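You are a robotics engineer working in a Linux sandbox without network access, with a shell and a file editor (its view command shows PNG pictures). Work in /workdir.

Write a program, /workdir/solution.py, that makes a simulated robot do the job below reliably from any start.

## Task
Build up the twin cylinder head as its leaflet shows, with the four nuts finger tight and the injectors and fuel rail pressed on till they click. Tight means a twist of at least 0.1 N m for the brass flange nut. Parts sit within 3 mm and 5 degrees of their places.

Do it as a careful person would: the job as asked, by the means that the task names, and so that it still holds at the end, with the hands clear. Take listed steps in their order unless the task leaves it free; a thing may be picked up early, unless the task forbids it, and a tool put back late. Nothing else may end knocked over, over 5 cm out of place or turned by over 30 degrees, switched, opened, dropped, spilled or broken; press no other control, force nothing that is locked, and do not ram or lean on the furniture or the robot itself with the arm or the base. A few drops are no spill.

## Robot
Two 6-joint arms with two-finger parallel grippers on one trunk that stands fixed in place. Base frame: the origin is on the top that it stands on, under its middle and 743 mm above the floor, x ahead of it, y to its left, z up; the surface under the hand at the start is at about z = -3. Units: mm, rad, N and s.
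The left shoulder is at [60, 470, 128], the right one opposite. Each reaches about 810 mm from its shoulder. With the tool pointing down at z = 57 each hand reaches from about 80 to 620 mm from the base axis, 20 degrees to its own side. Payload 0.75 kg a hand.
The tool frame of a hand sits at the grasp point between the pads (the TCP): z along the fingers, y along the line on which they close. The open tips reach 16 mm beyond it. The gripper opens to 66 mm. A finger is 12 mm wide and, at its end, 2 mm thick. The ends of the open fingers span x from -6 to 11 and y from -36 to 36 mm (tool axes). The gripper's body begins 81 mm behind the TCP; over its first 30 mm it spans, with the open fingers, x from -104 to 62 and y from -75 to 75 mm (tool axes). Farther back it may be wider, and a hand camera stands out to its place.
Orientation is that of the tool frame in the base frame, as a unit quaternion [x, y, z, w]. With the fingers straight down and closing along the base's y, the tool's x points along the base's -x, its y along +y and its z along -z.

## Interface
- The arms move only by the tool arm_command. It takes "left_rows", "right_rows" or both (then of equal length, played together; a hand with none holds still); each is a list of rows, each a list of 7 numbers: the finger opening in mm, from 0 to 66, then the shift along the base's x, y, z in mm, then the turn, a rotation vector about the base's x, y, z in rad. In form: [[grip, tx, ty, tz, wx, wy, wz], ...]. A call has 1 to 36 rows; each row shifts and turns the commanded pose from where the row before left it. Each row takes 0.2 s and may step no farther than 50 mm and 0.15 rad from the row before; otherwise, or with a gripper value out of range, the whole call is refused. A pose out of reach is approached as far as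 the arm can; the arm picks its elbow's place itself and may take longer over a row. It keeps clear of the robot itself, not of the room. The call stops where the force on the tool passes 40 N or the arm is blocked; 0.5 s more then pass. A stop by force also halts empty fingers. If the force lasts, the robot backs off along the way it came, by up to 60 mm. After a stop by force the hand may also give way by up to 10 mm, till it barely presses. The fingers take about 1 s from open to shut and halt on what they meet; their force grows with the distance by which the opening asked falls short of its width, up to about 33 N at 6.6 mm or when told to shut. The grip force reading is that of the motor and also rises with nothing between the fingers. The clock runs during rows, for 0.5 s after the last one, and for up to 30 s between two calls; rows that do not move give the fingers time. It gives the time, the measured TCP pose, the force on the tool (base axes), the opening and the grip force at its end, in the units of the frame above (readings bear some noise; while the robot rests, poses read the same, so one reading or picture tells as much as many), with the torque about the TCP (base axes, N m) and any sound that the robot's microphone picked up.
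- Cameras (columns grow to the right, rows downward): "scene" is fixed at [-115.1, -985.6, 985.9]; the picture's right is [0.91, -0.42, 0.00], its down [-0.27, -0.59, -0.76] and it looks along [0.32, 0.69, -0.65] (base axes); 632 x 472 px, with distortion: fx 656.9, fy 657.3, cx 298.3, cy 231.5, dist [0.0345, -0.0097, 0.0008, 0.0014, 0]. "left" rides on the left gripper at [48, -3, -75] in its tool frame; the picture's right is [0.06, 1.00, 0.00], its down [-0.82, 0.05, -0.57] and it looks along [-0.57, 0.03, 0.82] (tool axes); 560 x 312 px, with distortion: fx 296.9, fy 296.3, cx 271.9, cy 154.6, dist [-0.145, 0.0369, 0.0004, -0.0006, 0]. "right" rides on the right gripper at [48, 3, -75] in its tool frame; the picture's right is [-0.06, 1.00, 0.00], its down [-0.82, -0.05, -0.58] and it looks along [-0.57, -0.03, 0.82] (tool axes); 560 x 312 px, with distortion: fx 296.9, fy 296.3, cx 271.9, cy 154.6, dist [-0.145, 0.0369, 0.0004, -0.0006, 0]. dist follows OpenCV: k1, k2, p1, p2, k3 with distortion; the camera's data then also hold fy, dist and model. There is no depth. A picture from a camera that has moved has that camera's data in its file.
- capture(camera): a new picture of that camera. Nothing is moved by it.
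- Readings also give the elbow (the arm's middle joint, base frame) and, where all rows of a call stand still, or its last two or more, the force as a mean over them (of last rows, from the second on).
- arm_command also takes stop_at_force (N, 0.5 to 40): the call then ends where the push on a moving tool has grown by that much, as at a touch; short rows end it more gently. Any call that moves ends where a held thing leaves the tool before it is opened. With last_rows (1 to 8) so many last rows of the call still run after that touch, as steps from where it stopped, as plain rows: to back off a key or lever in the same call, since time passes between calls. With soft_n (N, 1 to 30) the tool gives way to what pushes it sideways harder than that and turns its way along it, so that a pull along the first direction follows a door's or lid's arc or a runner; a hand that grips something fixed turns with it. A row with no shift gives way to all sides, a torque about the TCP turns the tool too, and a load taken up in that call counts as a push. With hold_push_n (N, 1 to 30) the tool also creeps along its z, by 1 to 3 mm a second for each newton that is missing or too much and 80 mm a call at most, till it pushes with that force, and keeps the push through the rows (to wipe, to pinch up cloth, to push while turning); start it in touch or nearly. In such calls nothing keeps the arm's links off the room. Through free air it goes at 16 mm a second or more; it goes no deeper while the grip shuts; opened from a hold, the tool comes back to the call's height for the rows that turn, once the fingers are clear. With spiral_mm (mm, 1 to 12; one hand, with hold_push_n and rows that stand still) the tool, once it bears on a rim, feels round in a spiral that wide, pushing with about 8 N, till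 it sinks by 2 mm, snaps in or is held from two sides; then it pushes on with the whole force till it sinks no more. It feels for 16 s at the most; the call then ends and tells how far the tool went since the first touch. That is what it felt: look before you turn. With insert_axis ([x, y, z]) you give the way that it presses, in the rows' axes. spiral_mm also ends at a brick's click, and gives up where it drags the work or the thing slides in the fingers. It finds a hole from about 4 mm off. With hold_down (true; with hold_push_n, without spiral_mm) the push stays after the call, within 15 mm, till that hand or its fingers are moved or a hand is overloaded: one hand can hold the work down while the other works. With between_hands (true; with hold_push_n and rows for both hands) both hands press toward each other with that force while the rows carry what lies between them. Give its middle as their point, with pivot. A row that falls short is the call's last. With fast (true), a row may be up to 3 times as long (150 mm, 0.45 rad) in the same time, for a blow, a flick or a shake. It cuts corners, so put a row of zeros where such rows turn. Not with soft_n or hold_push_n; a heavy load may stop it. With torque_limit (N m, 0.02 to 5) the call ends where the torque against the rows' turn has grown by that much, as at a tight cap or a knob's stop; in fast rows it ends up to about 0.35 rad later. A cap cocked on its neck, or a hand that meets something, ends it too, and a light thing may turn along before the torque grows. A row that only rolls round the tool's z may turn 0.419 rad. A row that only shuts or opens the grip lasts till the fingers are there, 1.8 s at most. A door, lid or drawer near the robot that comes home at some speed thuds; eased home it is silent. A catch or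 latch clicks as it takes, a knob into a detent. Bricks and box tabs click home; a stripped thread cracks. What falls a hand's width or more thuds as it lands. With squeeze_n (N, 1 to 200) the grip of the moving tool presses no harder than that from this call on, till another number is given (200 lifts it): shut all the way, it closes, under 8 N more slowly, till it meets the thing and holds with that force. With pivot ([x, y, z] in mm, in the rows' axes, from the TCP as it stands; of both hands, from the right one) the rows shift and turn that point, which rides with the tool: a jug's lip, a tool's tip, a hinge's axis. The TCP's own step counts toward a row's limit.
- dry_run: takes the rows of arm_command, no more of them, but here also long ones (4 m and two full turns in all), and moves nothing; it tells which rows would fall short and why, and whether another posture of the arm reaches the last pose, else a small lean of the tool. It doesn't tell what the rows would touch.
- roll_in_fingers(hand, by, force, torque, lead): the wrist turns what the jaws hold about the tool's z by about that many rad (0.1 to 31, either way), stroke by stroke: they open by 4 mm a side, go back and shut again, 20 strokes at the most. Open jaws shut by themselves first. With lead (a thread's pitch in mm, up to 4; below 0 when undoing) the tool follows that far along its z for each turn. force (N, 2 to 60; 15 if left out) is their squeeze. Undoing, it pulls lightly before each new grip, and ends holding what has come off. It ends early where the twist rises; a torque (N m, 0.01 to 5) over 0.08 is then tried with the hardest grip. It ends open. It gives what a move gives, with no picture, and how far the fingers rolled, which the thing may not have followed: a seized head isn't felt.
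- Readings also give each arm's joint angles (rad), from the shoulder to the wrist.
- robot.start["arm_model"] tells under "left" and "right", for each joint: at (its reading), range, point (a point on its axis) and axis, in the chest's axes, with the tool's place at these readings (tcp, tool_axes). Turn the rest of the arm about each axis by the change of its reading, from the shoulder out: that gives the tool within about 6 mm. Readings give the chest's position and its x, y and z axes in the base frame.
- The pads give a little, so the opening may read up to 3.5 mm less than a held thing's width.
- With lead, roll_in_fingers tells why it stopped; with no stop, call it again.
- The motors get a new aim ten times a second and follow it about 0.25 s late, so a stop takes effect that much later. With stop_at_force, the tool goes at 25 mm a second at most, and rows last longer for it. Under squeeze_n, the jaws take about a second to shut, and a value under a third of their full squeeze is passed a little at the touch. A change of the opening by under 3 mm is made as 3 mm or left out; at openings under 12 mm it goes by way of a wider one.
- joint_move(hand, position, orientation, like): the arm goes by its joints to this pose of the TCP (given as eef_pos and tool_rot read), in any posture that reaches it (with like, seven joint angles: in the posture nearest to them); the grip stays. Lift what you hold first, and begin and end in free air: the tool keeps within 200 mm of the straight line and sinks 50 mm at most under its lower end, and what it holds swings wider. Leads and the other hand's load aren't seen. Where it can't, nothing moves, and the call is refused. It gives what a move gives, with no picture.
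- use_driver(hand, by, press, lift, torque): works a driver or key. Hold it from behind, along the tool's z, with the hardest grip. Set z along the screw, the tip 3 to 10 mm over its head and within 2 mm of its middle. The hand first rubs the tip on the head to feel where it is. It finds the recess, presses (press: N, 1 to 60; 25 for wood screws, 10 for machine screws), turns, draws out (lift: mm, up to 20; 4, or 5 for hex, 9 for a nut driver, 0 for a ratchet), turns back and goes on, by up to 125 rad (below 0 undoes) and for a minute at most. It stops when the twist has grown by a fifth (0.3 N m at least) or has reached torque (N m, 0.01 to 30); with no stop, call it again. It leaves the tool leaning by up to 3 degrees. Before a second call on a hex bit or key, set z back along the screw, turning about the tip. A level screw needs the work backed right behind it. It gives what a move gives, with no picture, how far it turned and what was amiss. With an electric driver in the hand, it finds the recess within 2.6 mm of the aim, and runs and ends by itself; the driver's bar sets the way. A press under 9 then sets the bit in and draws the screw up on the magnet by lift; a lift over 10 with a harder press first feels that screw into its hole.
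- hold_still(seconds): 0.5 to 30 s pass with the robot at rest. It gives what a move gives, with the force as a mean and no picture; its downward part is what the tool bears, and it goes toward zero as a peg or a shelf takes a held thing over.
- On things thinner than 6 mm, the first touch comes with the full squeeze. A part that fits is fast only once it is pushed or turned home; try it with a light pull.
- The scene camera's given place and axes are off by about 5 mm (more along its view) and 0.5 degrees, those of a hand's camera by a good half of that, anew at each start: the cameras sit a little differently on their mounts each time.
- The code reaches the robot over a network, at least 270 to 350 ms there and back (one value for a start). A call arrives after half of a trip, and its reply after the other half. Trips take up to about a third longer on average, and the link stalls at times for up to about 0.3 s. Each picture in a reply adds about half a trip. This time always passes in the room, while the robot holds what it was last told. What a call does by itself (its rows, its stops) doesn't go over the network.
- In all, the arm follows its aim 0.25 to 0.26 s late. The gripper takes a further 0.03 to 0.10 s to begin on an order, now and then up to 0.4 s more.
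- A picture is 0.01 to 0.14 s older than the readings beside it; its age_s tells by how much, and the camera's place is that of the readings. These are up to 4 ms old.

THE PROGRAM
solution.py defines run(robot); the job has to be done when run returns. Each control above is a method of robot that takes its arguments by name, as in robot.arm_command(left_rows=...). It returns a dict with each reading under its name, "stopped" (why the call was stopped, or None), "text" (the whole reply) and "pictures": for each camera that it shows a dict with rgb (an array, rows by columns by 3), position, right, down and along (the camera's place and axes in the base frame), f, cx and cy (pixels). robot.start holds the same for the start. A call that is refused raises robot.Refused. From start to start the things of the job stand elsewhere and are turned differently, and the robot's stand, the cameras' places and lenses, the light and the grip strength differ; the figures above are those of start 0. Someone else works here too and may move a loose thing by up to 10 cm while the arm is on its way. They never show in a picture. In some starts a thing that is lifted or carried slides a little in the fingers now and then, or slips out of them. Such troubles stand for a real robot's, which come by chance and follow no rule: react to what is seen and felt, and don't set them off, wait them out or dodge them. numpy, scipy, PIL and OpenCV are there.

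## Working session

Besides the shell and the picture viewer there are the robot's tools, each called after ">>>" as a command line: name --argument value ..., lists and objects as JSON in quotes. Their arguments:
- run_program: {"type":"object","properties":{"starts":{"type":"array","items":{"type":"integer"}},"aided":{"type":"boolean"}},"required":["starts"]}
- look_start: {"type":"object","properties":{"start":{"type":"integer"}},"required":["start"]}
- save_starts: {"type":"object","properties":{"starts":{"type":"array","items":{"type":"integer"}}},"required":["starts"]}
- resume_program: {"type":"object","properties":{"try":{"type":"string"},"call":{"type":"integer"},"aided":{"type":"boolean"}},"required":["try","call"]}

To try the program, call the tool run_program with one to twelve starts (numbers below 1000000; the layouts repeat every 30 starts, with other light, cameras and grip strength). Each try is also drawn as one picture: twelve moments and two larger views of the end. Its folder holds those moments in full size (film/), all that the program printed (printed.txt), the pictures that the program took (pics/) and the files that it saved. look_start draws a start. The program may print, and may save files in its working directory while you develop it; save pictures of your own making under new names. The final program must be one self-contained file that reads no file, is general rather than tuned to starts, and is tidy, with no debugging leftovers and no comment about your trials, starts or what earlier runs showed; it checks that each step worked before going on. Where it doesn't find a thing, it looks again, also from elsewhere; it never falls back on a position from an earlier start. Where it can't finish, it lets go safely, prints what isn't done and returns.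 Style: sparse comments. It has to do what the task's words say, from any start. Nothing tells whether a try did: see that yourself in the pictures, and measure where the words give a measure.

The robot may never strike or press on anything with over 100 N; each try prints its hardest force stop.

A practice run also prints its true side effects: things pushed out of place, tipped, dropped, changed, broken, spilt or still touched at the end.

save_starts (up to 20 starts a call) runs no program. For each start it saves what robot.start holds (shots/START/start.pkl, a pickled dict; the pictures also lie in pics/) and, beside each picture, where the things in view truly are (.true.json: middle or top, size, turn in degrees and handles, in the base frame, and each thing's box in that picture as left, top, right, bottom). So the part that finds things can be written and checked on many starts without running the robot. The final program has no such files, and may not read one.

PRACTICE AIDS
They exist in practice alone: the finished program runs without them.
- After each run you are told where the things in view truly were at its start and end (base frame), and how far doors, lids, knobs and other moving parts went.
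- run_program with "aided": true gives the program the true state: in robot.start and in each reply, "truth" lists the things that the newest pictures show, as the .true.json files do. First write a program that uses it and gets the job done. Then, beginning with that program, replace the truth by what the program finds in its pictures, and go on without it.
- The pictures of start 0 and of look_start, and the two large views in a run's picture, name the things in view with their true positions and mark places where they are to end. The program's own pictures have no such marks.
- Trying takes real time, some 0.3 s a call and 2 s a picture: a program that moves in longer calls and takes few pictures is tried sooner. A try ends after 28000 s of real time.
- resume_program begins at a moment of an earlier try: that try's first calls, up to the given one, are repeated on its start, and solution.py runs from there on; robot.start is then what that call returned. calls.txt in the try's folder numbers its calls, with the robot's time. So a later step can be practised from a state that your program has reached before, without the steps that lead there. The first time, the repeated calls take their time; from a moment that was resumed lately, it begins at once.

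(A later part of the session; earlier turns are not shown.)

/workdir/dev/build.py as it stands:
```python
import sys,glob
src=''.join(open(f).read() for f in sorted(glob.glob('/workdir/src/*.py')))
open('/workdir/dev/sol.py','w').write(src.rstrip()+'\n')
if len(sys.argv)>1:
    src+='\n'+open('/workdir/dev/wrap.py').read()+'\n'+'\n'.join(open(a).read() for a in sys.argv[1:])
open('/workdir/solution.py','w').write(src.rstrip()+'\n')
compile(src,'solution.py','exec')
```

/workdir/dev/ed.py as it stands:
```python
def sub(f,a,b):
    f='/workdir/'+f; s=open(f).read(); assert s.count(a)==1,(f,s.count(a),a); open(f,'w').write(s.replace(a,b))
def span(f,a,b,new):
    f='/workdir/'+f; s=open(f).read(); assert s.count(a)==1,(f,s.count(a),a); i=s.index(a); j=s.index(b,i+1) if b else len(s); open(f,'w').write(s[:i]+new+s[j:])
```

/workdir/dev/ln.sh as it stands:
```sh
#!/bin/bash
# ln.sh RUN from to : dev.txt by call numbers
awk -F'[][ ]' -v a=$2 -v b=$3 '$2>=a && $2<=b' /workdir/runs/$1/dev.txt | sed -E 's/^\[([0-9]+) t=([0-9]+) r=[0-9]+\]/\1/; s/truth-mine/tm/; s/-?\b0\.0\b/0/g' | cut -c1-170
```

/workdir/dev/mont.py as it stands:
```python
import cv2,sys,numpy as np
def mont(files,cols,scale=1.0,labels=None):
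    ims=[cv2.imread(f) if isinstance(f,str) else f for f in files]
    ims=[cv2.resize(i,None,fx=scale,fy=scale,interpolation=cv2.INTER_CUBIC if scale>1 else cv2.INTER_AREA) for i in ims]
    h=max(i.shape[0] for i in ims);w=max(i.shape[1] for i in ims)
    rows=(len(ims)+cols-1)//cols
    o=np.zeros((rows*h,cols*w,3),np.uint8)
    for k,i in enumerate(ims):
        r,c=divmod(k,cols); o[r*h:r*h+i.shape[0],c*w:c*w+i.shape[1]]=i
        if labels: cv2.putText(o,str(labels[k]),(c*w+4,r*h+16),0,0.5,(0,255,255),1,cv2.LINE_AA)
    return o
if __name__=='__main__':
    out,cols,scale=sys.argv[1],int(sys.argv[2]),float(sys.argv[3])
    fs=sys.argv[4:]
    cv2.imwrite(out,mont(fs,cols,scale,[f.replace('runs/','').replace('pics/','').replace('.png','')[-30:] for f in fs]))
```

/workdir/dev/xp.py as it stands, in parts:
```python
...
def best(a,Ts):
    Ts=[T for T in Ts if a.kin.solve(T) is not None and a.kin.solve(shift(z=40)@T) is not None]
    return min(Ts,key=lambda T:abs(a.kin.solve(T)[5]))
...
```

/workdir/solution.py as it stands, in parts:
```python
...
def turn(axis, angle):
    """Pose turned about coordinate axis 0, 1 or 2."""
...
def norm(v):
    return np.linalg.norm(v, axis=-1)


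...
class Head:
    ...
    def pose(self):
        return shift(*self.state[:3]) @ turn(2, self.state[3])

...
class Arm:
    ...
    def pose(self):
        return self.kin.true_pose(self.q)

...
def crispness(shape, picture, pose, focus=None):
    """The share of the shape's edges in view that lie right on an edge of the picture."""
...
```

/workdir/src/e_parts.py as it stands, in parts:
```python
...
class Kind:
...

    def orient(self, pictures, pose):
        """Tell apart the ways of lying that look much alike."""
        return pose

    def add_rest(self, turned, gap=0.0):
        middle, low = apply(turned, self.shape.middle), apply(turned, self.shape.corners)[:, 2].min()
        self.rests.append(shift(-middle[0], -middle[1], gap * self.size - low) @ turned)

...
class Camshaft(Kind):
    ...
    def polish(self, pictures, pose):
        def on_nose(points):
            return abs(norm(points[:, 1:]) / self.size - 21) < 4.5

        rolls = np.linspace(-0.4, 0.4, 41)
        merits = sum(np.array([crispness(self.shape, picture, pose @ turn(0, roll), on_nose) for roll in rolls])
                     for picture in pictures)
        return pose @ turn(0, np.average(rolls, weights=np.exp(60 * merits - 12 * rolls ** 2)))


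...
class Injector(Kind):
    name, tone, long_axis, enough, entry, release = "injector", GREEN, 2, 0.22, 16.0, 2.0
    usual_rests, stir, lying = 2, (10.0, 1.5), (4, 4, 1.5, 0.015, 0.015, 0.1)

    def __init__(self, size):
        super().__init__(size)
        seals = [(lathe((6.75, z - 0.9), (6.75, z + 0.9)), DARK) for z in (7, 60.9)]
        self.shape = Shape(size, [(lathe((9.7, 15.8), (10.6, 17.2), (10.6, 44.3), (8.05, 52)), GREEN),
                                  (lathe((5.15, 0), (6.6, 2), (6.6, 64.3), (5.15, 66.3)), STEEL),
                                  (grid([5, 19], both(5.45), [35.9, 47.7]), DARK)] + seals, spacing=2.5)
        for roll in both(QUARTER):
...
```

```bash
cd /workdir && cat > /tmp/p.py <<'EOF'
import sys; sys.path.insert(0,'dev')
from ed import *
f='src/e_parts.py'
sub(f,'''    def add_rest(self, turned, gap=0.0):''','''    def rolled(self, pictures, pose, focus, trust, spread):
        """The pose turned a little about the long axis, so that the edges in focus fit best."""
        angles = np.linspace(-2, 2, 41)
        merits = np.array([sum(crispness(self.shape, picture, pose @ turn(self.long_axis, spread * angle), focus)
                               for picture in pictures) for angle in angles])
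        return pose @ turn(self.long_axis, spread * np.average(angles, weights=np.exp(trust * merits - angles ** 2 / 2)))

    def add_rest(self, turned, gap=0.0):''')
sub(f,'''        def on_nose(points):
            return abs(norm(points[:, 1:]) / self.size - 21) < 4.5

        rolls = np.linspace(-0.4, 0.4, 41)
        merits = sum(np.array([crispness(self.shape, picture, pose @ turn(0, roll), on_nose) for roll in rolls])
                     for picture in pictures)
        return pose @ turn(0, np.average(rolls, weights=np.exp(60 * merits - 12 * rolls ** 2)))
''','''        return self.rolled(pictures, pose, lambda points: abs(norm(points[:, 1:]) / self.size - 21) < 4.5, 60, 0.2)
''')
sub(f,'''    def orient(self, pictures, pose):
        def merit(fit):
            connector = [crispness(self.shape, p, fit, lambda points: points[:, 0] > 11.5 * self.size) for p in pictures]
''','''    def on_connector(self, points):
        return points[:, 0] > 11.5 * self.size

    def polish(self, pictures, pose):
        return self.rolled(pictures, pose, self.on_connector, 20, 0.12) if pose[2, 2] > 0.95 else pose

    def orient(self, pictures, pose):
        def merit(fit):
            connector = [crispness(self.shape, picture, fit, self.on_connector) for picture in pictures]
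''')
sub(f,"usual_rests, stir, lying = 2, (10.0, 1.5), (4, 4, 1.5, 0.015, 0.015, 0.1)","usual_rests, stir, askew, lying = 2, (10.0, 1.5), 0.09, (4, 4, 1.5, 0.015, 0.015, 0.1)")
EOF
python3 /tmp/p.py && python3 dev/build.py dev/full.py && python3 -c "import ast;ast.parse(open('solution.py').read())"; free -m | head -2; df -h /workdir | tail -1
```

```text
               total        used        free      shared  buff/cache   available
Mem:            3984         353        3653          13         204        3631
/dev/vda        252G   10G   72G  13% /
```

>>> run_program --starts '[150,151,152,168,169,172,174,186]' --aided true

```text
start 150: the program ran to its end; ended at 1730 s after 858 calls; force stops 0; side effects: none; picture: runs/040_start150/film.png
truly, at the start (base frame, mm): shimmed tappet middle [328.0, 348.0, 9.0], turned -4.0 degrees; shimmed tappet middle [476.0, 69.0, 9.0], turned 150.0 degrees; shimmed tappet middle [204.0, 48.0, 9.0], turned 57.0 degrees; shimmed tappet middle [554.0, -4.0, 9.0], turned 99.0 degrees; camshaft middle [310.0, 269.0, 18.0], turned 177.0 degrees; cam bearing cap middle [432.0, -459.0, 6.0], turned 152.0 degrees; cam bearing cap middle [507.0, -66.0, 6.0], turned 95.0 degrees; brass flange nut middle [369.0, -331.0, 3.0], turned -41.0 degrees; brass flange nut middle [415.0, -243.0, 3.0], turned -48.0 degrees; brass flange nut middle [340.0, -208.0, 3.0], turned 121.0 degrees; brass flange nut middle [394.0, -284.0, 3.0], turned -56.0 degrees; port injector middle [251.0, -73.0, 6.0], turned -22.0 degrees; port injector middle [83.0, -242.0, 6.0], turned -38.0 degrees; fuel rail middle [513.0, -175.0, 7.0], turned -32.0 degrees; cylinder head leaflet middle [691.0, -72.0, 123.0], turned -88.0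 degrees; long lead boot middle [293.0, 432.0, 7.0], turned 1.0 degrees
truly, at the end (base frame, mm): shimmed tappet middle [369.0, -66.0, 71.0], turned -130.0 degrees; shimmed tappet middle [369.0, -26.0, 71.0], turned 170.0 degrees; shimmed tappet middle [370.0, -102.0, 71.0], turned -69.0 degrees; shimmed tappet middle [368.0, 10.0, 71.0], turned -101.0 degrees; camshaft middle [368.0, -28.0, 99.0], turned -89.0 degrees; cam bearing cap middle [367.0, 44.0, 109.0], turned -89.0 degrees; cam bearing cap middle [370.0, -136.0, 109.0], turned -88.0 degrees; brass flange nut middle [349.0, -136.0, 124.0], turned 101.0 degrees; brass flange nut middle [345.0, 43.0, 124.0], turned -4.0 degrees; brass flange nut middle [393.0, -135.0, 124.0], turned -151.0 degrees; brass flange nut middle [389.0, 44.0, 124.0], turned 111.0 degrees; port injector middle [294.0, -86.0, 56.0], turned -91.0 degrees; port injector middle [292.0, -9.0, 56.0], turned -90.0 degrees; fuel rail middle [297.0, -47.0, 90.0], turned 92.0 degrees; long lead boot middle [335.0, 441.0, 7.0], turned 1.0 degrees; long lead boot middle [293.0, 432.0, 7.0], turned 1.0 degrees
The cylinder head is built up.

start 151: the program ran to its end; ended at 1553 s after 807 calls; force stops 0; side effects: none; picture: runs/040_start151/film.png
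truly, at the start (base frame, mm): shimmed tappet middle [527.0, 321.0, 3.0], turned -158.0 degrees; shimmed tappet middle [200.0, 104.0, 3.0], turned -23.0 degrees; shimmed tappet middle [414.0, 484.0, 3.0], turned -172.0 degrees; shimmed tappet middle [473.0, 175.0, 3.0], turned -23.0 degrees; camshaft middle [396.0, 269.0, 28.0], turned 173.0 degrees; cam bearing cap middle [455.0, 112.0, 0.0], turned -152.0 degrees; cam bearing cap middle [262.0, -254.0, 0.0], turned -16.0 degrees; brass flange nut middle [313.0, -209.0, -3.0], turned 27.0 degrees; brass flange nut middle [359.0, -230.0, -3.0], turned -28.0 degrees; brass flange nut middle [246.0, -184.0, -3.0], turned -65.0 degrees; brass flange nut middle [109.0, 42.0, -3.0], turned 35.0 degrees; port injector middle [359.0, -167.0, 0.0], turned -104.0 degrees; port injector middle [484.0, -10.0, 0.0], turned 106.0 degrees; fuel rail middle [265.0, -348.0, 1.0], turned -12.0 degrees; cylinder head leaflet middle [647.0, 12.0, 133.0], turned -97.0 degrees; long lead boot middle [323.0, 534.0, 1.0], turned -7.0 degrees
truly, at the end (base frame, mm): shimmed tappet middle [323.0, -4.0, 64.0], turned 72.0 degrees; shimmed tappet middle [332.0, 70.0, 64.0], turned -43.0 degrees; shimmed tappet middle [336.0, 105.0, 64.0], turned 57.0 degrees; shimmed tappet middle [327.0, 31.0, 64.0], turned 2.0 degrees; camshaft middle [332.0, 69.0, 91.0], turned -97.0 degrees; cam bearing cap middle [340.0, 138.0, 101.0], turned -98.0 degrees; cam bearing cap middle [319.0, -38.0, 101.0], turned -97.0 degrees; brass flange nut middle [297.0, -34.0, 116.0], turned -65.0 degrees; brass flange nut middle [340.0, -39.0, 116.0], turned -139.0 degrees; brass flange nut middle [361.0, 135.0, 116.0], turned 55.0 degrees; brass flange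 nut middle [319.0, 140.0, 116.0], turned -56.0 degrees; port injector middle [260.0, 96.0, 49.0], turned -95.0 degrees; port injector middle [251.0, 22.0, 49.0], turned -99.0 degrees; fuel rail middle [260.0, 59.0, 83.0], turned 83.0 degrees; long lead boot middle [282.0, 547.0, 1.0], turned -7.0 degrees; long lead boot middle [239.0, 544.0, 1.0], turned -7.0 degrees
The cylinder head is built up.

start 152: the program ran to its end; ended at 1858 s after 975 calls; force stops 0; side effects: none; picture: runs/040_start152/film.png
truly, at the start (base frame, mm): shimmed tappet middle [506.0, 406.0, 4.0], turned -123.0 degrees; shimmed tappet middle [182.0, 192.0, 4.0], turned 123.0 degrees; shimmed tappet middle [530.0, 166.0, 4.0], turned -166.0 degrees; shimmed tappet middle [288.0, 217.0, 4.0], turned -100.0 degrees; camshaft middle [437.0, 183.0, 16.0], turned -92.0 degrees; cam bearing cap middle [481.0, -103.0, 0.0], turned 100.0 degrees; cam bearing cap middle [417.0, -26.0, 0.0], turned 157.0 degrees; brass flange nut middle [132.0, -7.0, -3.0], turned 8.0 degrees; brass flange nut middle [171.0, -3.0, -3.0], turned 156.0 degrees; brass flange nut middle [138.0, -169.0, -3.0], turned -90.0 degrees; brass flange nut middle [208.0, -137.0, -3.0], turned -141.0 degrees; port injector middle [281.0, -130.0, 0.0], turned 165.0 degrees; port injector middle [576.0, -252.0, 0.0], turned 152.0 degrees; fuel rail middle [175.0, -285.0, 1.0], turned -9.0 degrees; cylinder head leaflet middle [653.0, 16.0, 124.0], turned -95.0 degrees
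truly, at the end (base frame, mm): shimmed tappet middle [333.0, 24.0, 68.0], turned 21.0 degrees; shimmed tappet middle [330.0, -13.0, 68.0], turned 72.0 degrees; shimmed tappet middle [340.0, 102.0, 68.0], turned -64.0 degrees; shimmed tappet middle [337.0, 65.0, 68.0], turned 40.0 degrees; camshaft middle [337.0, 63.0, 97.0], turned -95.0 degrees; cam bearing cap middle [344.0, 136.0, 106.0], turned -95.0 degrees; cam bearing cap middle [326.0, -48.0, 106.0], turned 85.0 degrees; brass flange nut middle [321.0, 139.0, 122.0], turned -98.0 degrees; brass flange nut middle [366.0, 135.0, 122.0], turned -45.0 degrees; brass flange nut middle [304.0, -45.0, 122.0], turned 73.0 degrees; brass flange nut middle [349.0, -50.0, 122.0], turned -121.0 degrees; port injector middle [261.0, 91.0, 52.0], turned -96.0 degrees; port injector middle [254.0, 12.0, 52.0], turned -94.0 degrees; fuel rail middle [262.0, 51.0, 87.0], turned 85.0 degrees; long lead boot middle [312.0, 527.0, 1.0], turned -5.0 degrees; long lead boot middle [355.0, 532.0, 1.0], turned -5.0 degrees
The cylinder head is built up.

start 168: the program ran to its end; ended at 1688 s after 867 calls; force stops 0; side effects: none; picture: runs/040_start168/film.png
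truly, at the start (base frame, mm): shimmed tappet middle [404.0, 292.0, 10.0], turned -121.0 degrees; shimmed tappet middle [545.0, 49.0, 10.0], turned 82.0 degrees; shimmed tappet middle [193.0, 209.0, 10.0], turned 149.0 degrees; shimmed tappet middle [472.0, 359.0, 10.0], turned 145.0 degrees; camshaft middle [402.0, 215.0, 35.0], turned 180.0 degrees; cam bearing cap middle [494.0, -100.0, 7.0], turned -110.0 degrees; cam bearing cap middle [471.0, 22.0, 7.0], turned -73.0 degrees; brass flange nut middle [184.0, -351.0, 4.0], turned 151.0 degrees; brass flange nut middle [219.0, 5.0, 4.0], turned -155.0 degrees; brass flange nut middle [443.0, -384.0, 4.0], turned -172.0 degrees; brass flange nut middle [155.0, -39.0, 4.0], turned 127.0 degrees; port injector middle [264.0, -154.0, 7.0], turned 90.0 degrees; port injector middle [546.0, -219.0, 7.0], turned 41.0 degrees; fuel rail middle [430.0, -292.0, 8.0], turned -92.0 degrees; long lead boot middle [298.0, 469.0, 8.0], turned 0.0 degrees; cylinder head leaflet middle [684.0, -20.0, 129.0], turned -89.0 degrees
truly, at the end (base frame, mm): shimmed tappet middle [361.0, 10.0, 72.0], turned -33.0 degrees; shimmed tappet middle [361.0, 45.0, 72.0], turned 19.0 degrees; shimmed tappet middle [361.0, -66.0, 72.0], turned 41.0 degrees; shimmed tappet middle [361.0, -30.0, 72.0], turned -48.0 degrees; camshaft middle [362.0, 8.0, 100.0], turned -90.0 degrees; cam bearing cap middle [362.0, 79.0, 109.0], turned 91.0 degrees; cam bearing cap middle [361.0, -100.0, 109.0], turned 90.0 degrees; brass flange nut middle [383.0, -99.0, 124.0], turned -168.0 degrees; brass flange nut middle [384.0, 79.0, 124.0], turned -87.0 degrees; brass flange nut middle [340.0, -99.0, 124.0], turned 29.0 degrees; brass flange nut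 middle [340.0, 79.0, 124.0], turned -139.0 degrees; port injector middle [287.0, 28.0, 57.0], turned -91.0 degrees; port injector middle [286.0, -48.0, 57.0], turned -92.0 degrees; fuel rail middle [291.0, -10.0, 91.0], turned 90.0 degrees; long lead boot middle [298.0, 469.0, 8.0], turned 0.0 degrees; long lead boot middle [340.0, 477.0, 8.0], turned 0.0 degrees
The cylinder head is built up.

start 169: the program ran to its end; ended at 1710 s after 883 calls; force stops 0; side effects: none; picture: runs/040_start169/film.png
truly, at the start (base frame, mm): shimmed tappet middle [192.0, 263.0, 5.0], turned -131.0 degrees; shimmed tappet middle [103.0, 196.0, 5.0], turned 80.0 degrees; shimmed tappet middle [279.0, 417.0, 5.0], turned 126.0 degrees; shimmed tappet middle [298.0, 335.0, 5.0], turned -111.0 degrees; camshaft middle [402.0, 348.0, 18.0], turned 88.0 degrees; cam bearing cap middle [503.0, -178.0, 2.0], turned 32.0 degrees; brass flange nut middle [189.0, -316.0, -1.0], turned 86.0 degrees; brass flange nut middle [222.0, -456.0, -1.0], turned -68.0 degrees; brass flange nut middle [360.0, -372.0, -1.0], turned 29.0 degrees; port injector middle [182.0, -379.0, 2.0], turned -135.0 degrees; port injector middle [381.0, -130.0, 3.0], turned 73.0 degrees; fuel rail middle [479.0, -353.0, 3.0], turned -42.0 degrees; cylinder head leaflet middle [626.0, 83.0, 119.0], turned -88.0 degrees
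truly, at the end (base frame, mm): shimmed tappet middle [322.0, 35.0, 68.0], turned -126.0 degrees; shimmed tappet middle [319.0, -43.0, 68.0], turned -126.0 degrees; shimmed tappet middle [324.0, 72.0, 68.0], turned -94.0 degrees; shimmed tappet middle [320.0, -6.0, 68.0], turned 104.0 degrees; camshaft middle [322.0, 33.0, 97.0], turned -93.0 degrees; cam bearing cap middle [316.0, -77.0, 107.0], turned 87.0 degrees; cam bearing cap middle [326.0, 106.0, 107.0], turned 86.0 degrees; brass flange nut middle [304.0, 107.0, 122.0], turned -130.0 degrees; brass flange nut middle [339.0, -78.0, 122.0], turned -30.0 degrees; brass flange nut middle [295.0, -76.0, 122.0], turned 106.0 degrees; brass flange nut middle [348.0, 104.0, 122.0], turned 105.0 degrees; port injector middle [242.0, -21.0, 53.0], turned -95.0 degrees; port injector middle [246.0, 57.0, 53.0], turned -93.0 degrees; fuel rail middle [249.0, 18.0, 88.0], turned 87.0 degrees; long lead boot middle [322.0, 502.0, 3.0], turned -3.0 degrees; long lead boot middle [279.0, 496.0, 3.0], turned -3.0 degrees
The cylinder head is built up.

start 172: the program ran to its end; ended at 1812 s after 901 calls; force stops 0; side effects: none; picture: runs/040_start172/film.png
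truly, at the start (base frame, mm): shimmed tappet middle [511.0, 390.0, 10.0], turned 128.0 degrees; shimmed tappet middle [227.0, 217.0, 10.0], turned 94.0 degrees; shimmed tappet middle [414.0, 358.0, 10.0], turned -179.0 degrees; shimmed tappet middle [170.0, 263.0, 10.0], turned -65.0 degrees; camshaft middle [427.0, 184.0, 22.0], turned 121.0 degrees; cam bearing cap middle [608.0, -293.0, 7.0], turned 111.0 degrees; cam bearing cap middle [199.0, -98.0, 7.0], turned -78.0 degrees; brass flange nut middle [85.0, -253.0, 4.0], turned -11.0 degrees; brass flange nut middle [396.0, -448.0, 4.0], turned -131.0 degrees; brass flange nut middle [356.0, -454.0, 4.0], turned -19.0 degrees; port injector middle [494.0, -179.0, 7.0], turned -157.0 degrees; port injector middle [313.0, -367.0, 7.0], turned 174.0 degrees; fuel rail middle [341.0, -272.0, 8.0], turned -20.0 degrees; cylinder head leaflet middle [691.0, 12.0, 123.0], turned -94.0 degrees
truly, at the end (base frame, mm): shimmed tappet middle [370.0, 26.0, 78.0], turned -33.0 degrees; shimmed tappet middle [366.0, -95.0, 78.0], turned -62.0 degrees; shimmed tappet middle [367.0, -56.0, 78.0], turned 78.0 degrees; shimmed tappet middle [369.0, -13.0, 78.0], turned 137.0 degrees; camshaft middle [369.0, -15.0, 109.0], turned -91.0 degrees; cam bearing cap middle [365.0, -132.0, 119.0], turned -90.0 degrees; cam bearing cap middle [370.0, 63.0, 119.0], turned -90.0 degrees; brass flange nut middle [347.0, 63.0, 135.0], turned 23.0 degrees; brass flange nut middle [394.0, 62.0, 135.0], turned 78.0 degrees; brass flange nut middle [390.0, -132.0, 135.0], turned -126.0 degrees; brass flange nut middle [342.0, -131.0, 135.0], turned -172.0 degrees; port injector middle [285.0, -74.0, 61.0], turned -93.0 degrees; port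 injector middle [287.0, 9.0, 61.0], turned -94.0 degrees; fuel rail middle [290.0, -33.0, 99.0], turned 89.0 degrees; long lead boot middle [313.0, 446.0, 7.0], turned -1.0 degrees; long lead boot middle [355.0, 453.0, 7.0], turned -1.0 degrees
The cylinder head is built up.

start 174: the program ran to its end; ended at 1706 s after 854 calls; force stops 0; side effects: none; picture: runs/040_start174/film.png
truly, at the start (base frame, mm): shimmed tappet middle [176.0, 172.0, 10.0], turned 120.0 degrees; shimmed tappet middle [393.0, -65.0, 10.0], turned -46.0 degrees; shimmed tappet middle [429.0, 70.0, 10.0], turned 167.0 degrees; shimmed tappet middle [414.0, 293.0, 10.0], turned -6.0 degrees; camshaft middle [339.0, 175.0, 35.0], turned 174.0 degrees; cam bearing cap middle [165.0, -237.0, 7.0], turned 120.0 degrees; cam bearing cap middle [421.0, -185.0, 7.0], turned 96.0 degrees; brass flange nut middle [396.0, -133.0, 4.0], turned 73.0 degrees; brass flange nut middle [325.0, -282.0, 4.0], turned -69.0 degrees; brass flange nut middle [138.0, -293.0, 4.0], turned -169.0 degrees; brass flange nut middle [172.0, -476.0, 4.0], turned -6.0 degrees; port injector middle [244.0, -272.0, 7.0], turned -25.0 degrees; port injector middle [85.0, -62.0, 7.0], turned 52.0 degrees; fuel rail middle [384.0, -470.0, 8.0], turned 85.0 degrees; cylinder head leaflet middle [594.0, -78.0, 136.0], turned -96.0 degrees; long lead boot middle [304.0, 442.0, 8.0], turned -6.0 degrees
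truly, at the end (base frame, mm): shimmed tappet middle [274.0, -64.0, 70.0], turned -43.0 degrees; shimmed tappet middle [270.0, -99.0, 70.0], turned -17.0 degrees; shimmed tappet middle [282.0, 10.0, 70.0], turned -175.0 degrees; shimmed tappet middle [278.0, -25.0, 70.0], turned -3.0 degrees; camshaft middle [278.0, -27.0, 98.0], turned -96.0 degrees; cam bearing cap middle [285.0, 42.0, 107.0], turned 84.0 degrees; cam bearing cap middle [267.0, -131.0, 107.0], turned -97.0 degrees; brass flange nut middle [246.0, -129.0, 121.0], turned -60.0 degrees; brass flange nut middle [264.0, 44.0, 121.0], turned -114.0 degrees; brass flange nut middle [306.0, 40.0, 121.0], turned -128.0 degrees; brass flange nut middle [288.0, -133.0, 121.0], turned -19.0 degrees; port injector middle [200.0, -74.0, 56.0], turned -96.0 degrees; port injector middle [207.0, 0.0, 56.0], turned -94.0 degrees; fuel rail middle [207.0, -37.0, 89.0], turned 84.0 degrees; long lead boot middle [304.0, 442.0, 8.0], turned -6.0 degrees; long lead boot middle [261.0, 439.0, 8.0], turned -6.0 degrees
The cylinder head is built up.

start 186: the program ran to its end; ended at 1813 s after 900 calls; force stops 0; side effects: none; picture: runs/040_start186/film.png
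truly, at the start (base frame, mm): shimmed tappet middle [251.0, 286.0, 5.0], turned 1.0 degrees; shimmed tappet middle [462.0, 229.0, 5.0], turned -92.0 degrees; shimmed tappet middle [637.0, 233.0, 5.0], turned 144.0 degrees; shimmed tappet middle [404.0, 287.0, 5.0], turned 127.0 degrees; camshaft middle [194.0, 33.0, 15.0], turned -132.0 degrees; cam bearing cap middle [232.0, -279.0, 2.0], turned -8.0 degrees; brass flange nut middle [130.0, -177.0, -1.0], turned 12.0 degrees; brass flange nut middle [319.0, -294.0, -1.0], turned 66.0 degrees; brass flange nut middle [327.0, -466.0, -1.0], turned 95.0 degrees; brass flange nut middle [369.0, -212.0, -1.0], turned -120.0 degrees; port injector middle [458.0, -89.0, 2.0], turned -132.0 degrees; port injector middle [487.0, -182.0, 2.0], turned -99.0 degrees; fuel rail middle [484.0, -438.0, 3.0], turned -167.0 degrees; cylinder head leaflet middle [664.0, -163.0, 122.0], turned -98.0 degrees
truly, at the end (base frame, mm): shimmed tappet middle [347.0, -81.0, 71.0], turned 57.0 degrees; shimmed tappet middle [352.0, -39.0, 71.0], turned -169.0 degrees; shimmed tappet middle [356.0, 0.0, 71.0], turned -107.0 degrees; shimmed tappet middle [343.0, -119.0, 71.0], turned 15.0 degrees; camshaft middle [352.0, -40.0, 102.0], turned -96.0 degrees; cam bearing cap middle [340.0, -155.0, 112.0], turned 82.0 degrees; cam bearing cap middle [360.0, 36.0, 112.0], turned -96.0 degrees; brass flange nut middle [337.0, 38.0, 128.0], turned 95.0 degrees; brass flange nut middle [383.0, 33.0, 128.0], turned -31.0 degrees; brass flange nut middle [316.0, -153.0, 128.0], turned -37.0 degrees; brass flange nut middle [363.0, -158.0, 128.0], turned -52.0 degrees; port injector middle [265.0, -92.0, 55.0], turned -96.0 degrees; port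 injector middle [274.0, -11.0, 55.0], turned -98.0 degrees; fuel rail middle [274.0, -52.0, 92.0], turned 84.0 degrees; long lead boot middle [335.0, 424.0, 2.0], turned -6.0 degrees; long lead boot middle [294.0, 436.0, 2.0], turned -6.0 degrees
The cylinder head is built up.
```

```bash
cd /workdir && python3 dev/sm.py 040
```

```text
040_start150 [368.6 -47.8 72.4 0.8 95.1] pics 29 missing [0, 0, 0, 0, 0, 0]
 82 tap: R0g0 m.57/z1/r0(0) | 106 tap: L8g0s R0g0 138!   6 (right ) held thing left tool [138 pick : it slipped out of the fingers] R0g0 m.51/z1/r1(0) | 169 tap: L1g2 ~ m.21/z-2/r1(0) | 194 tap: R11g7s [197 spot : it wasn't where it should be] seek0 L14g7s L3g0 ~ m.12/z-2/r1(0) | 248 cam: L12g40s R3g32 m.53/z-1/r1(0) | 299 cap: R6g24 m.54/z0/r0(0) | 324 cap: R3g23 ~ m.63/z-1/r0(0) | 348 nut: R8g0s L0g0 | 446 nut: R8g0s L0g0 | 558 nut: R0g0 | 633 nut: R7g1 R9g2s R0g0 | 722 inj: R16g139s ~ L1g2 ~ snap m.60/z1/r1(0) | 773 inj: R23g227s R0g2 ~ snap m.57/z1/r3(0) | 824 fue: R7g64 m.80/z1/r0(0) snap m.78/z1/r1(0) end 858 t1729 r1388
040_start151 [330.7 48.0 65.9 -7.2 93.3] pics 28 missing [0, 0, 0, 0, 0, 0]
 82 tap: L0g0 m.54/z2/r0(0) | 106 tap: L0g0 m.43/z2/r1(0) | 128 tap: L0g0 m.54/z2/r0(0) | 151 tap: L1g0 ~ m.20/z-1/r0(0) | 177 cam: L0g40 m.50/z-0/r3(2) | 209 cap: L1g20 m.63/z-1/r1(0) | 235 cap: R0g20 m.52/z0/r1(0) | 261 nut: L0g0 | 350 nut: R7g0s L0g0 | 459 nut: R0g0 | 540 nut: R0g0 | 629 inj: R14g133s ~ L1g2 snap m.71/z1/r2(0) | 681 inj: R23g143s L12g135s L1g2 snap m.64/z2/r1(0) | 751 fue: R14g66s L6g68 m.68/z2/r0(0) snap m.84/z2/r0(0) end 807 t1553 r1279
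040_start152 [330.4 40.5 69.3 -5.7 98.0] pics 28 missing [0, 0, 0, 0, 0, 0]
 82 tap: L0g1 ~ m.48/z7/r9(6) [108 inspect : it doesn't sit right] L10g0s L3g1 ~ m.52/z2/r1(0) | 158 tap: L0g0 m.45/z2/r1(0) | 184 tap: L0g0 [188 spot : it wasn't where it should be] seek0 L3g0 m.46/z1/r1(0) | 224 tap: L7g1 m.67/z2/r1(0) | 249 cam: L0g41 L1g40 m.66/z-0/r2(3) | 286 cap: R8g20s L0g20 m.57/z-0/r1(0) | 330 cap: R13g30 m.61/z-1/r1(0) | 361 nut: L0g0 | 453 nut: L0g0 | 558 nut: R0g0 | 649 nut: R0g0 | 749 inj: R21g142s L12g139s L1g2 snap m.72/z1/r2(0) | 832 inj: R23g142s R13g132s 868!   7 (right ) held thing left tool [868 travel : it slipped out of the fingers] seek0 R14g134s ~ L1g2 ~ snap m.74/z1/r0(0) | 936 fue: R17g61 ~ m.81/z2/r1(0) snap m.84/z2/r0(0) end 975 t1858 r1499
040_start168 [360.8 -15.6 73.8 -0.9 94.4] pics 29 missing [0, 0, 0, 0, 0, 0]
 82 tap: L7g0s R0g0 ~ m.53/z1/r1(0) | 127 tap: L1g3 [130 spot : it wasn't where it should be] seek0 L4g3 ~ m.55/z2/r0(0) | 161 tap: L0g0 m.47/z1/r1(0) | 186 tap: L10g7s L0g0 m.41/z1/r1(0) | 231 cam: L1g36 m.52/z-1/r0(0) | 262 cap: R10g20s L0g20 ~ m.55/z-1/r1(0) | 307 cap: R17g13 m.60/z-1/r1(0) | 333 nut: L0g0 | 422 nut: L0g0 | 512 nut: R0g0 | 595 nut: R4g0 R2g0 R3g1 | 678 inj: R22g156s R12g132s 707!   6 (right ) held thing left tool [707 travel : it slipped out of the fingers] seek0 R12g134s L1g2 snap m.71/z0/r2(0) | 772 inj: R19g197s R1g2 snap m.52/z1/r2(0) | 828 fue: R7g62 ~ m.77/z2/r0(0) snap m.79/z1/r0(0) end 867 t1688 r1355
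040_start169 [320.5 14.6 70.7 -2.5 96.8] pics 29 missing [0, 0, 0, 0, 0, 0]
 82 tap: L1g2 m.55/z1/r1(0) | 110 tap: L0g0 ~ m.47/z2/r1(0) | 134 tap: L0g0 ~ m.45/z2/r0(0) | 156 tap: L0g0 ~ m.37/z2/r0(0) | 181 cam: L1g41 L1g39 194!   6 (left ) held thing left tool [194 pick : it slipped out of the fingers] L1g39 m.42/z-0/r1(1) | 230 cap: R8g20s L0g20 m.59/z-0/r2(0) | 272 cap: R2g20 m.59/z-1/r1(0) | 299 nut: R7g0s L0g0 | 402 nut: R8g0s L0g0 | 509 nut: R3g1 | 604 nut: R6g0 | 696 inj: R13g134s L1g3 snap m.48/z1/r2(0) | 752 inj: R43g281s 776F ~ ~ 786F ~ ~ ~ 800F ~ L1g2 snap m.65/z1/r0(0) | 841 fue: R6g63 ~ m.75/z2/r1(0) snap m.75/z2/r1(0) end 883 t1710 r1418
040_start172 [366.9 -35.9 79.6 -2.0 103.4] pics 29 missing [0, 0, 0, 0, 0, 0]
 82 tap: L3g7 ~ m.44/z2/r1(0) | 106 tap: L2g5 m.52/z2/r1(0) | 131 tap: L1g2 ~ m.39/z1/r1(0) | 158 tap: L0g0 m.14/z-1/r1(0) | 180 cam: L21g38s L12g31 [202 spot : it wasn't where it should be] seek0 L46g77s L38g0s L28g18s L29g16s L15g31 L23g29s L15g31 L16g31 m.61/z-2/r1(1) | 360 cap: L4g10 m.70/z-1/r1(0) | 385 cap: R1g23 m.62/z-1/r1(0) | 413 nut: L0g0 | 495 nut: R8g1s R8g0s L0g0 | 591 nut: R0g0 | 672 nut: R0g0 | 752 inj: R12g134s ~ L0g3 ~ snap m.45/z2/r0(0) | 813 inj: R13g141s ~ R0g2 snap m.54/z2/r2(0) | 867 fue: R5g65 m.78/z2/r0(0) snap m.75/z2/r0(0) end 901 t1812 r1497
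040_start174 [278.7 -43.7 73.0 -5.6 91.8] pics 27 missing [0, 0, 0, 0, 0, 0]
 82 tap: R0g0 m.48/z1/r1(0) | 106 tap: L1g2 ~ m.18/z-1/r0(0) | 130 tap: L0g0 m.38/z3/r1(0) | 154 tap: L0g0 [158 spot : it wasn't where it should be] seek0 R3g2 m.53/z2/r1(0) | 191 cam: L0g41 207!   30 (left ) held thing left tool [207 travel : it slipped out of the fingers] m.12/z0/r2(36) [217 inspect : it wasn't where it should be] seek0 R2g35 [237 bring : it slid too far in the fingers] L5g33 L15g61s R5g32 m.43/z-0/r1(0) | 283 cap: R3g22 m.52/z0/r1(0) | 307 cap: R1g20 m.54/z-1/r1(0) | 330 nut: R1g0 | 419 nut: R4g0 | 511 nut: R1g0 | 591 nut: R16g4s R35g6s R25g6s R0g0 | 701 inj: R14g134s L1g2 snap m.51/z1/r1(0) | 749 inj: R13g139s R1g3 snap m.53/z1/r1(0) | 801 fue: R13g66s R5g63 ~ m.72/z2/r0(0) snap m.78/z2/r0(0) end 854 t1706 r1404
040_start186 [351.6 -60.9 73.4 -6.3 101.4] pics 28 missing [0, 0, 0, 0, 0, 0]
 82 tap: L7g4 ~ m.49/z2/r1(0) | 108 tap: L2g5 ~ m.47/z2/r1(0) | 130 tap: L1g2 m.47/z2/r2(0) | 154 tap: L9g2 ~ ~ ~ 174F ~ ~ m.19/z6/r1(10) [192 inspect : it doesn't sit right] R11g1s R3g1 [219 spot : it wasn't where it should be] seek0 R6g1 m.54/z1/r1(0) | 256 cam: L17g31 L16g31 m.60/z-1/r1(1) | 291 cap: R6g12 ~ m.38/z-1/r1(0) | 319 cap: R22g34 ~ m.56/z-0/r1(0) | 347 nut: R7g0s L0g0 | 442 nut: R8g0s L0g0 | 533 nut: R0g0 | 604 nut: R11g4s R12g7s R0g0 | 702 inj: R21g138s R12g132s L0g3 L1g3 snap m.52/z1/r0(0) | 776 inj: R22g156s R12g139s R0g3 R1g3 snap m.48/z1/r0(0) | 848 fue: R14g69s R5g63 m.69/z1/r1(0) snap m.75/z1/r0(0) end 900 t1813 r1476
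```

```bash
cd /workdir && grep -n "misfit" runs/040_start150/dev.txt | head -4; grep -n "misfit" runs/040_start172/dev.txt | sed -n 4p;  grep -n "misfit" runs/040_start174/dev.txt | sed -n 2p; dev/ln.sh 040_start172 180 360 | grep -v "feel\|press" | cut -c1-170
```

```text
11:[106 t=228 r=232]  misfit 0.57 [0.1 -0.4 0.9] [-0.2 0.3 -0.1] truth-mine [0.5 2.2 0.8] tilt 0 yaw -69.0
32:[169 t=345 r=328]  misfit 0.51 [0.6 0.1 1.4] [-0.4 -0.6 -0.0] truth-mine [-0.5 1.6 0.3] tilt 0 yaw -130.0
43:[194 t=399 r=369]  misfit 0.21 [0.2 1.1 -1.8] [0.0 0.7 -0.0] truth-mine [0.5 0.7 3.5] tilt 0 yaw 170.0
63:[248 t=530 r=466]  misfit 0.12 [-0.1 1.5 -2.0] [-0.6 -0.1 -0.0] truth-mine [0.3 0.2 3.6] tilt 0 yaw -101.0
43:[180 t=378 r=363]  misfit 0.14 [-0.3 1.3 -0.6] [-0.1 -0.6 0.1] truth-mine [1.2 -0.3 2.4] tilt 0 yaw -33.0
22:[130 t=270 r=265]  misfit 0.18 [-0.2 0.7 -1.3] [-0.1 -0.0 0.0] truth-mine [-2.7 -1.9 1.3] tilt 0 yaw -43.0
180  misfit 0.14 [-0.3 1.3 -0.6] [-0.1 -0.6 0.1] tm [1.2 -0.3 2.4] tilt 0 yaw -33.0
180 DONE tappet
180 == install camshaft [0 0 28.7]
180 plan left cost 21 grip 38 from [425.1 189.3 19.5] (6.0, 0, 0) stage [156.2 189.3 18.6]
182  spot 0.54 [-1.0 -0.2 1.2] z -1.1 tm [2.9 -5.0 1.3] tilt 10 yaw 121.0
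184  spot 0.57 [-0.4 -0.4 0.1] z -1.3 tm [3.3 -4.6 1.3] tilt 10 yaw 121.0
189  grasp 0.63 gap 0.2 [0.2 0 1.0][-0.4 -0.3 -0.2] at [41.1 228.9 -58.0] tm [4.1 -4.5 2.6] tilt 10 yaw 121.0
200 plan left cost 12 grip 31 from [150.0 200.0 19.6] (6.0, 0, 0) SEAT
202 SETBACK in spot : it wasn't where it should be
213  found 0.30@92,314/-1 0.20@58,296/1 0.19@57,286/1 0.15@-71,325/1 0.14@-69,314/1 0.14@-60,-138/1
224  found 0.30@91,314/1 0.23@58,283/1 0.20@58,297/1 0.19@589,85/1 0.18@606,88/0 0.17@669,44/-1
257  found 0.31@92,313/-1 0.20@58,297/1 0.20@60,280/-0 0.14@624,-59/-0 0.13@343,69/1 0.12@691,76/1
257 seek camshaft [132.6 217.2 105.0] missing 0 [92.1 313.3 19.7] up -1.0
257 plan left cost 46 grip 77 from [92.1 313.3 19.7] (6.0, 0, 0) stage [156.2 189.3 18.5]
260  spot 0.51 [2.8 -3.1 -0.6] z -1.3 tm [-8.8 -6.1 1.9] tilt 166 yaw 37.0
260 plan left cost 38 grip 0 from [94.8 310.1 19.1] (6.0, 0, 0) stage [156.2 189.3 18.7]
262  spot 0.44 [-0.7 0.5 0.6] z -0.3 tm [-8.2 -6.6 1.3] tilt 166 yaw 37.0
264  spot 0.49 [-0.1 0.1 -0.1] z -0.4 tm [-8.1 -6.7 1.4] tilt 166 yaw 37.0
269  grasp 0.41 gap 0.2 [-3.3 0 0.6][0.2 2.3 0.6] at [-266.7 334.0 -58.8] tm [-9.3 -6.5 1.3] tilt 169 yaw 37.0
280 plan left cost 28 grip 18 from [150.0 200.0 19.7] (6.0, 0, 0) stage [118.8 110.7 18.6]
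282  spot 0.52 [-0.2 0.3 -1.7] z -2.1 tm [-5.8 5.7 3.1] tilt 153 yaw -59.0
282 plan left cost 29 grip 16 from [149.8 200.3 17.9] (6.0, 0, 0) stage [93.8 60.7 18.6]
284  spot 0.53 [0.2 -0.1 0.3] z -1.9 tm [-6.0 5.8 2.8] tilt 153 yaw -59.0
286  spot 0.54 [0 0 -0.1] z -1.8 tm [-6.0 5.8 2.9] tilt 153 yaw -59.0
292  grasp 0.48 gap 0.2 [4.3 0 0.8][-0.4 -6.7 0] at [-212.4 210.2 -60.5] tm [-5.6 5.5 3.0] tilt 149 yaw -59.0
303 plan left cost 15 grip 31 from [100.0 50.0 19.6] (6.0, 0, 0) SEAT
305  spot 0.44 [-2.1 -0.3 -0.1] z -0.2 tm [4.1 -8.7 1.5] tilt 52 yaw 119.0
305 plan left cost 23 grip 29 from [97.9 49.7 19.5] (6.0, 0, 0) stage [93.8 60.7 18.6]
307  spot 0.44 [-0.2 0 0] z -0.1 tm [4.3 -8.7 1.5] tilt 52 yaw 119.0
309  spot 0.48 [0.3 0.2 -0.1] z -0.2 tm [4.0 -8.8 1.6] tilt 52 yaw 119.0
318  grasp 0.43 gap 0.2 [-1.2 -0.3 1.0][-0.5 1.4 -0.1] at [-268.6 84.2 -59.9] tm [3.7 -8.9 2.4] tilt 52 yaw 119.0
328 plan left cost 15 grip 31 from [100.0 50.0 19.6] (6.0, 0, 0) SEAT
330  spot 0.44 [-3.2 -0.6 -0.2] z -0.9 tm [4.2 -8.4 1.6] tilt 45 yaw 120.0
330 plan left cost 16 grip 31 from [96.8 49.4 19.4] (6.0, 0, 0) SEAT
332  spot 0.45 [0.2 0.1 0.2] z -0.5 tm [4.0 -8.5 1.4] tilt 45 yaw 120.0
334  spot 0.48 [-0.1 0 -0.3] z -0.8 tm [4.1 -8.5 1.7] tilt 45 yaw 120.0
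340  grasp 0.46 gap 0.2 [0.2 -0.3 0.5][-0.5 -0.8 0] at [-269.8 83.3 -59.0] tm [3.8 -9.1 1.6] tilt 45 yaw 120.0
352  sink True [-0.3 -1.5 29.4] 
360  misfit 0.61 [-0.4 -0.9 -1.8] [-0.5 -1.1 -0.1] tm [2.0 9.4 1.5] tilt 1 yaw -91.0
360 DONE camshaft
360 == install cap [0 94.0 28.7]
360 plan left cost 4 grip 10 from [197.6 -97.5 6.0] (6.0, 0, 0) SEAT
```

```bash
cd /workdir && cat dev/rp.py | head -50; python3 dev/rp.py 2 500 040_start150 246 248
```

```text
# replay helpers for full runs: pics(run) -> {call: Picture with .info}
import sys,glob,pickle; sys.path.insert(0,'/workdir/dev')
from sol import *
from mont import mont
np.set_printoptions(precision=2,suppress=True,linewidth=200)
class K: pass
_kinds={}
def kind_of(name,size):
    key=(name,round(size,3))
    if key not in _kinds: _kinds[key]=globals()[name](size)
    return _kinds[key]
def load(run): return pickle.load(open(glob.glob('/workdir/runs/'+run)[0]+'/log.pkl','rb'))
def pic(L,i):
    name,args,r,info=L[i]; d=dict(r['pictures'][args['camera']]); d['rgb']=cv2.imdecode(d['rgb'],1)[...,::-1]
    p=Picture(d); p.kin=K(); p.kin.mat=info['mat']; p.camera,p.tool,p.gap=info['camera'],info['tool'],info['gap']; p.mask_fingers(); p.info=info; p.truth=r.get('truth')
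    if 'kind' in info: p.kind=kind_of(info['kind'],info['size']); p.pose=info['pose']
    return p
def draw(p,shape,poses,size=400,pad=25):
    uv=p.project(apply(poses[-1],shape.corners)); lo=np.clip(uv.min(0)-pad,0,[550,300]).astype(int); hi=np.clip(uv.max(0)+pad,lo+8,[560,312]).astype(int)
    sc=size/max(hi-lo); im=cv2.resize(np.ascontiguousarray(p.rgb[lo[1]:hi[1],lo[0]:hi[0],::-1]),None,fx=sc,fy=sc,interpolation=cv2.INTER_CUBIC); im=(255*(im/255)**.7).astype(np.uint8)
    for T,col in zip(poses[::-1],[(255,255,0),(255,0,255)]):
        for u in (p.project(apply(T,shape.seen_edges(p,T)[0]))-lo+.5)*sc-.5: cv2.circle(im,tuple(np.clip(u,-999,9999).round().astype(int).tolist()),1 if size>250 else 0,col,-1)
    return im
if __name__=='__main__':
    cols,size=int(sys.argv[1]),int(sys.argv[2]); ims,names=[],[]
    for a in sys.argv[3:]:
        if '_' in a: L=load(a); continue
        p=pic(L,int(a)); names.append(a+' '+p.info['tag'])
        ims.append(draw(p,p.kind.shape,[p.pose],size) if 'kind' in p.info else cv2.resize((255*(p.rgb[...,::-1]/255)**.7).astype(np.uint8),None,fx=size/560,fy=size/560,interpolation=cv2.INTER_AREA))
    cv2.imwrite('/workdir/v/a.jpg',mont(ims,cols,1,names))
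```

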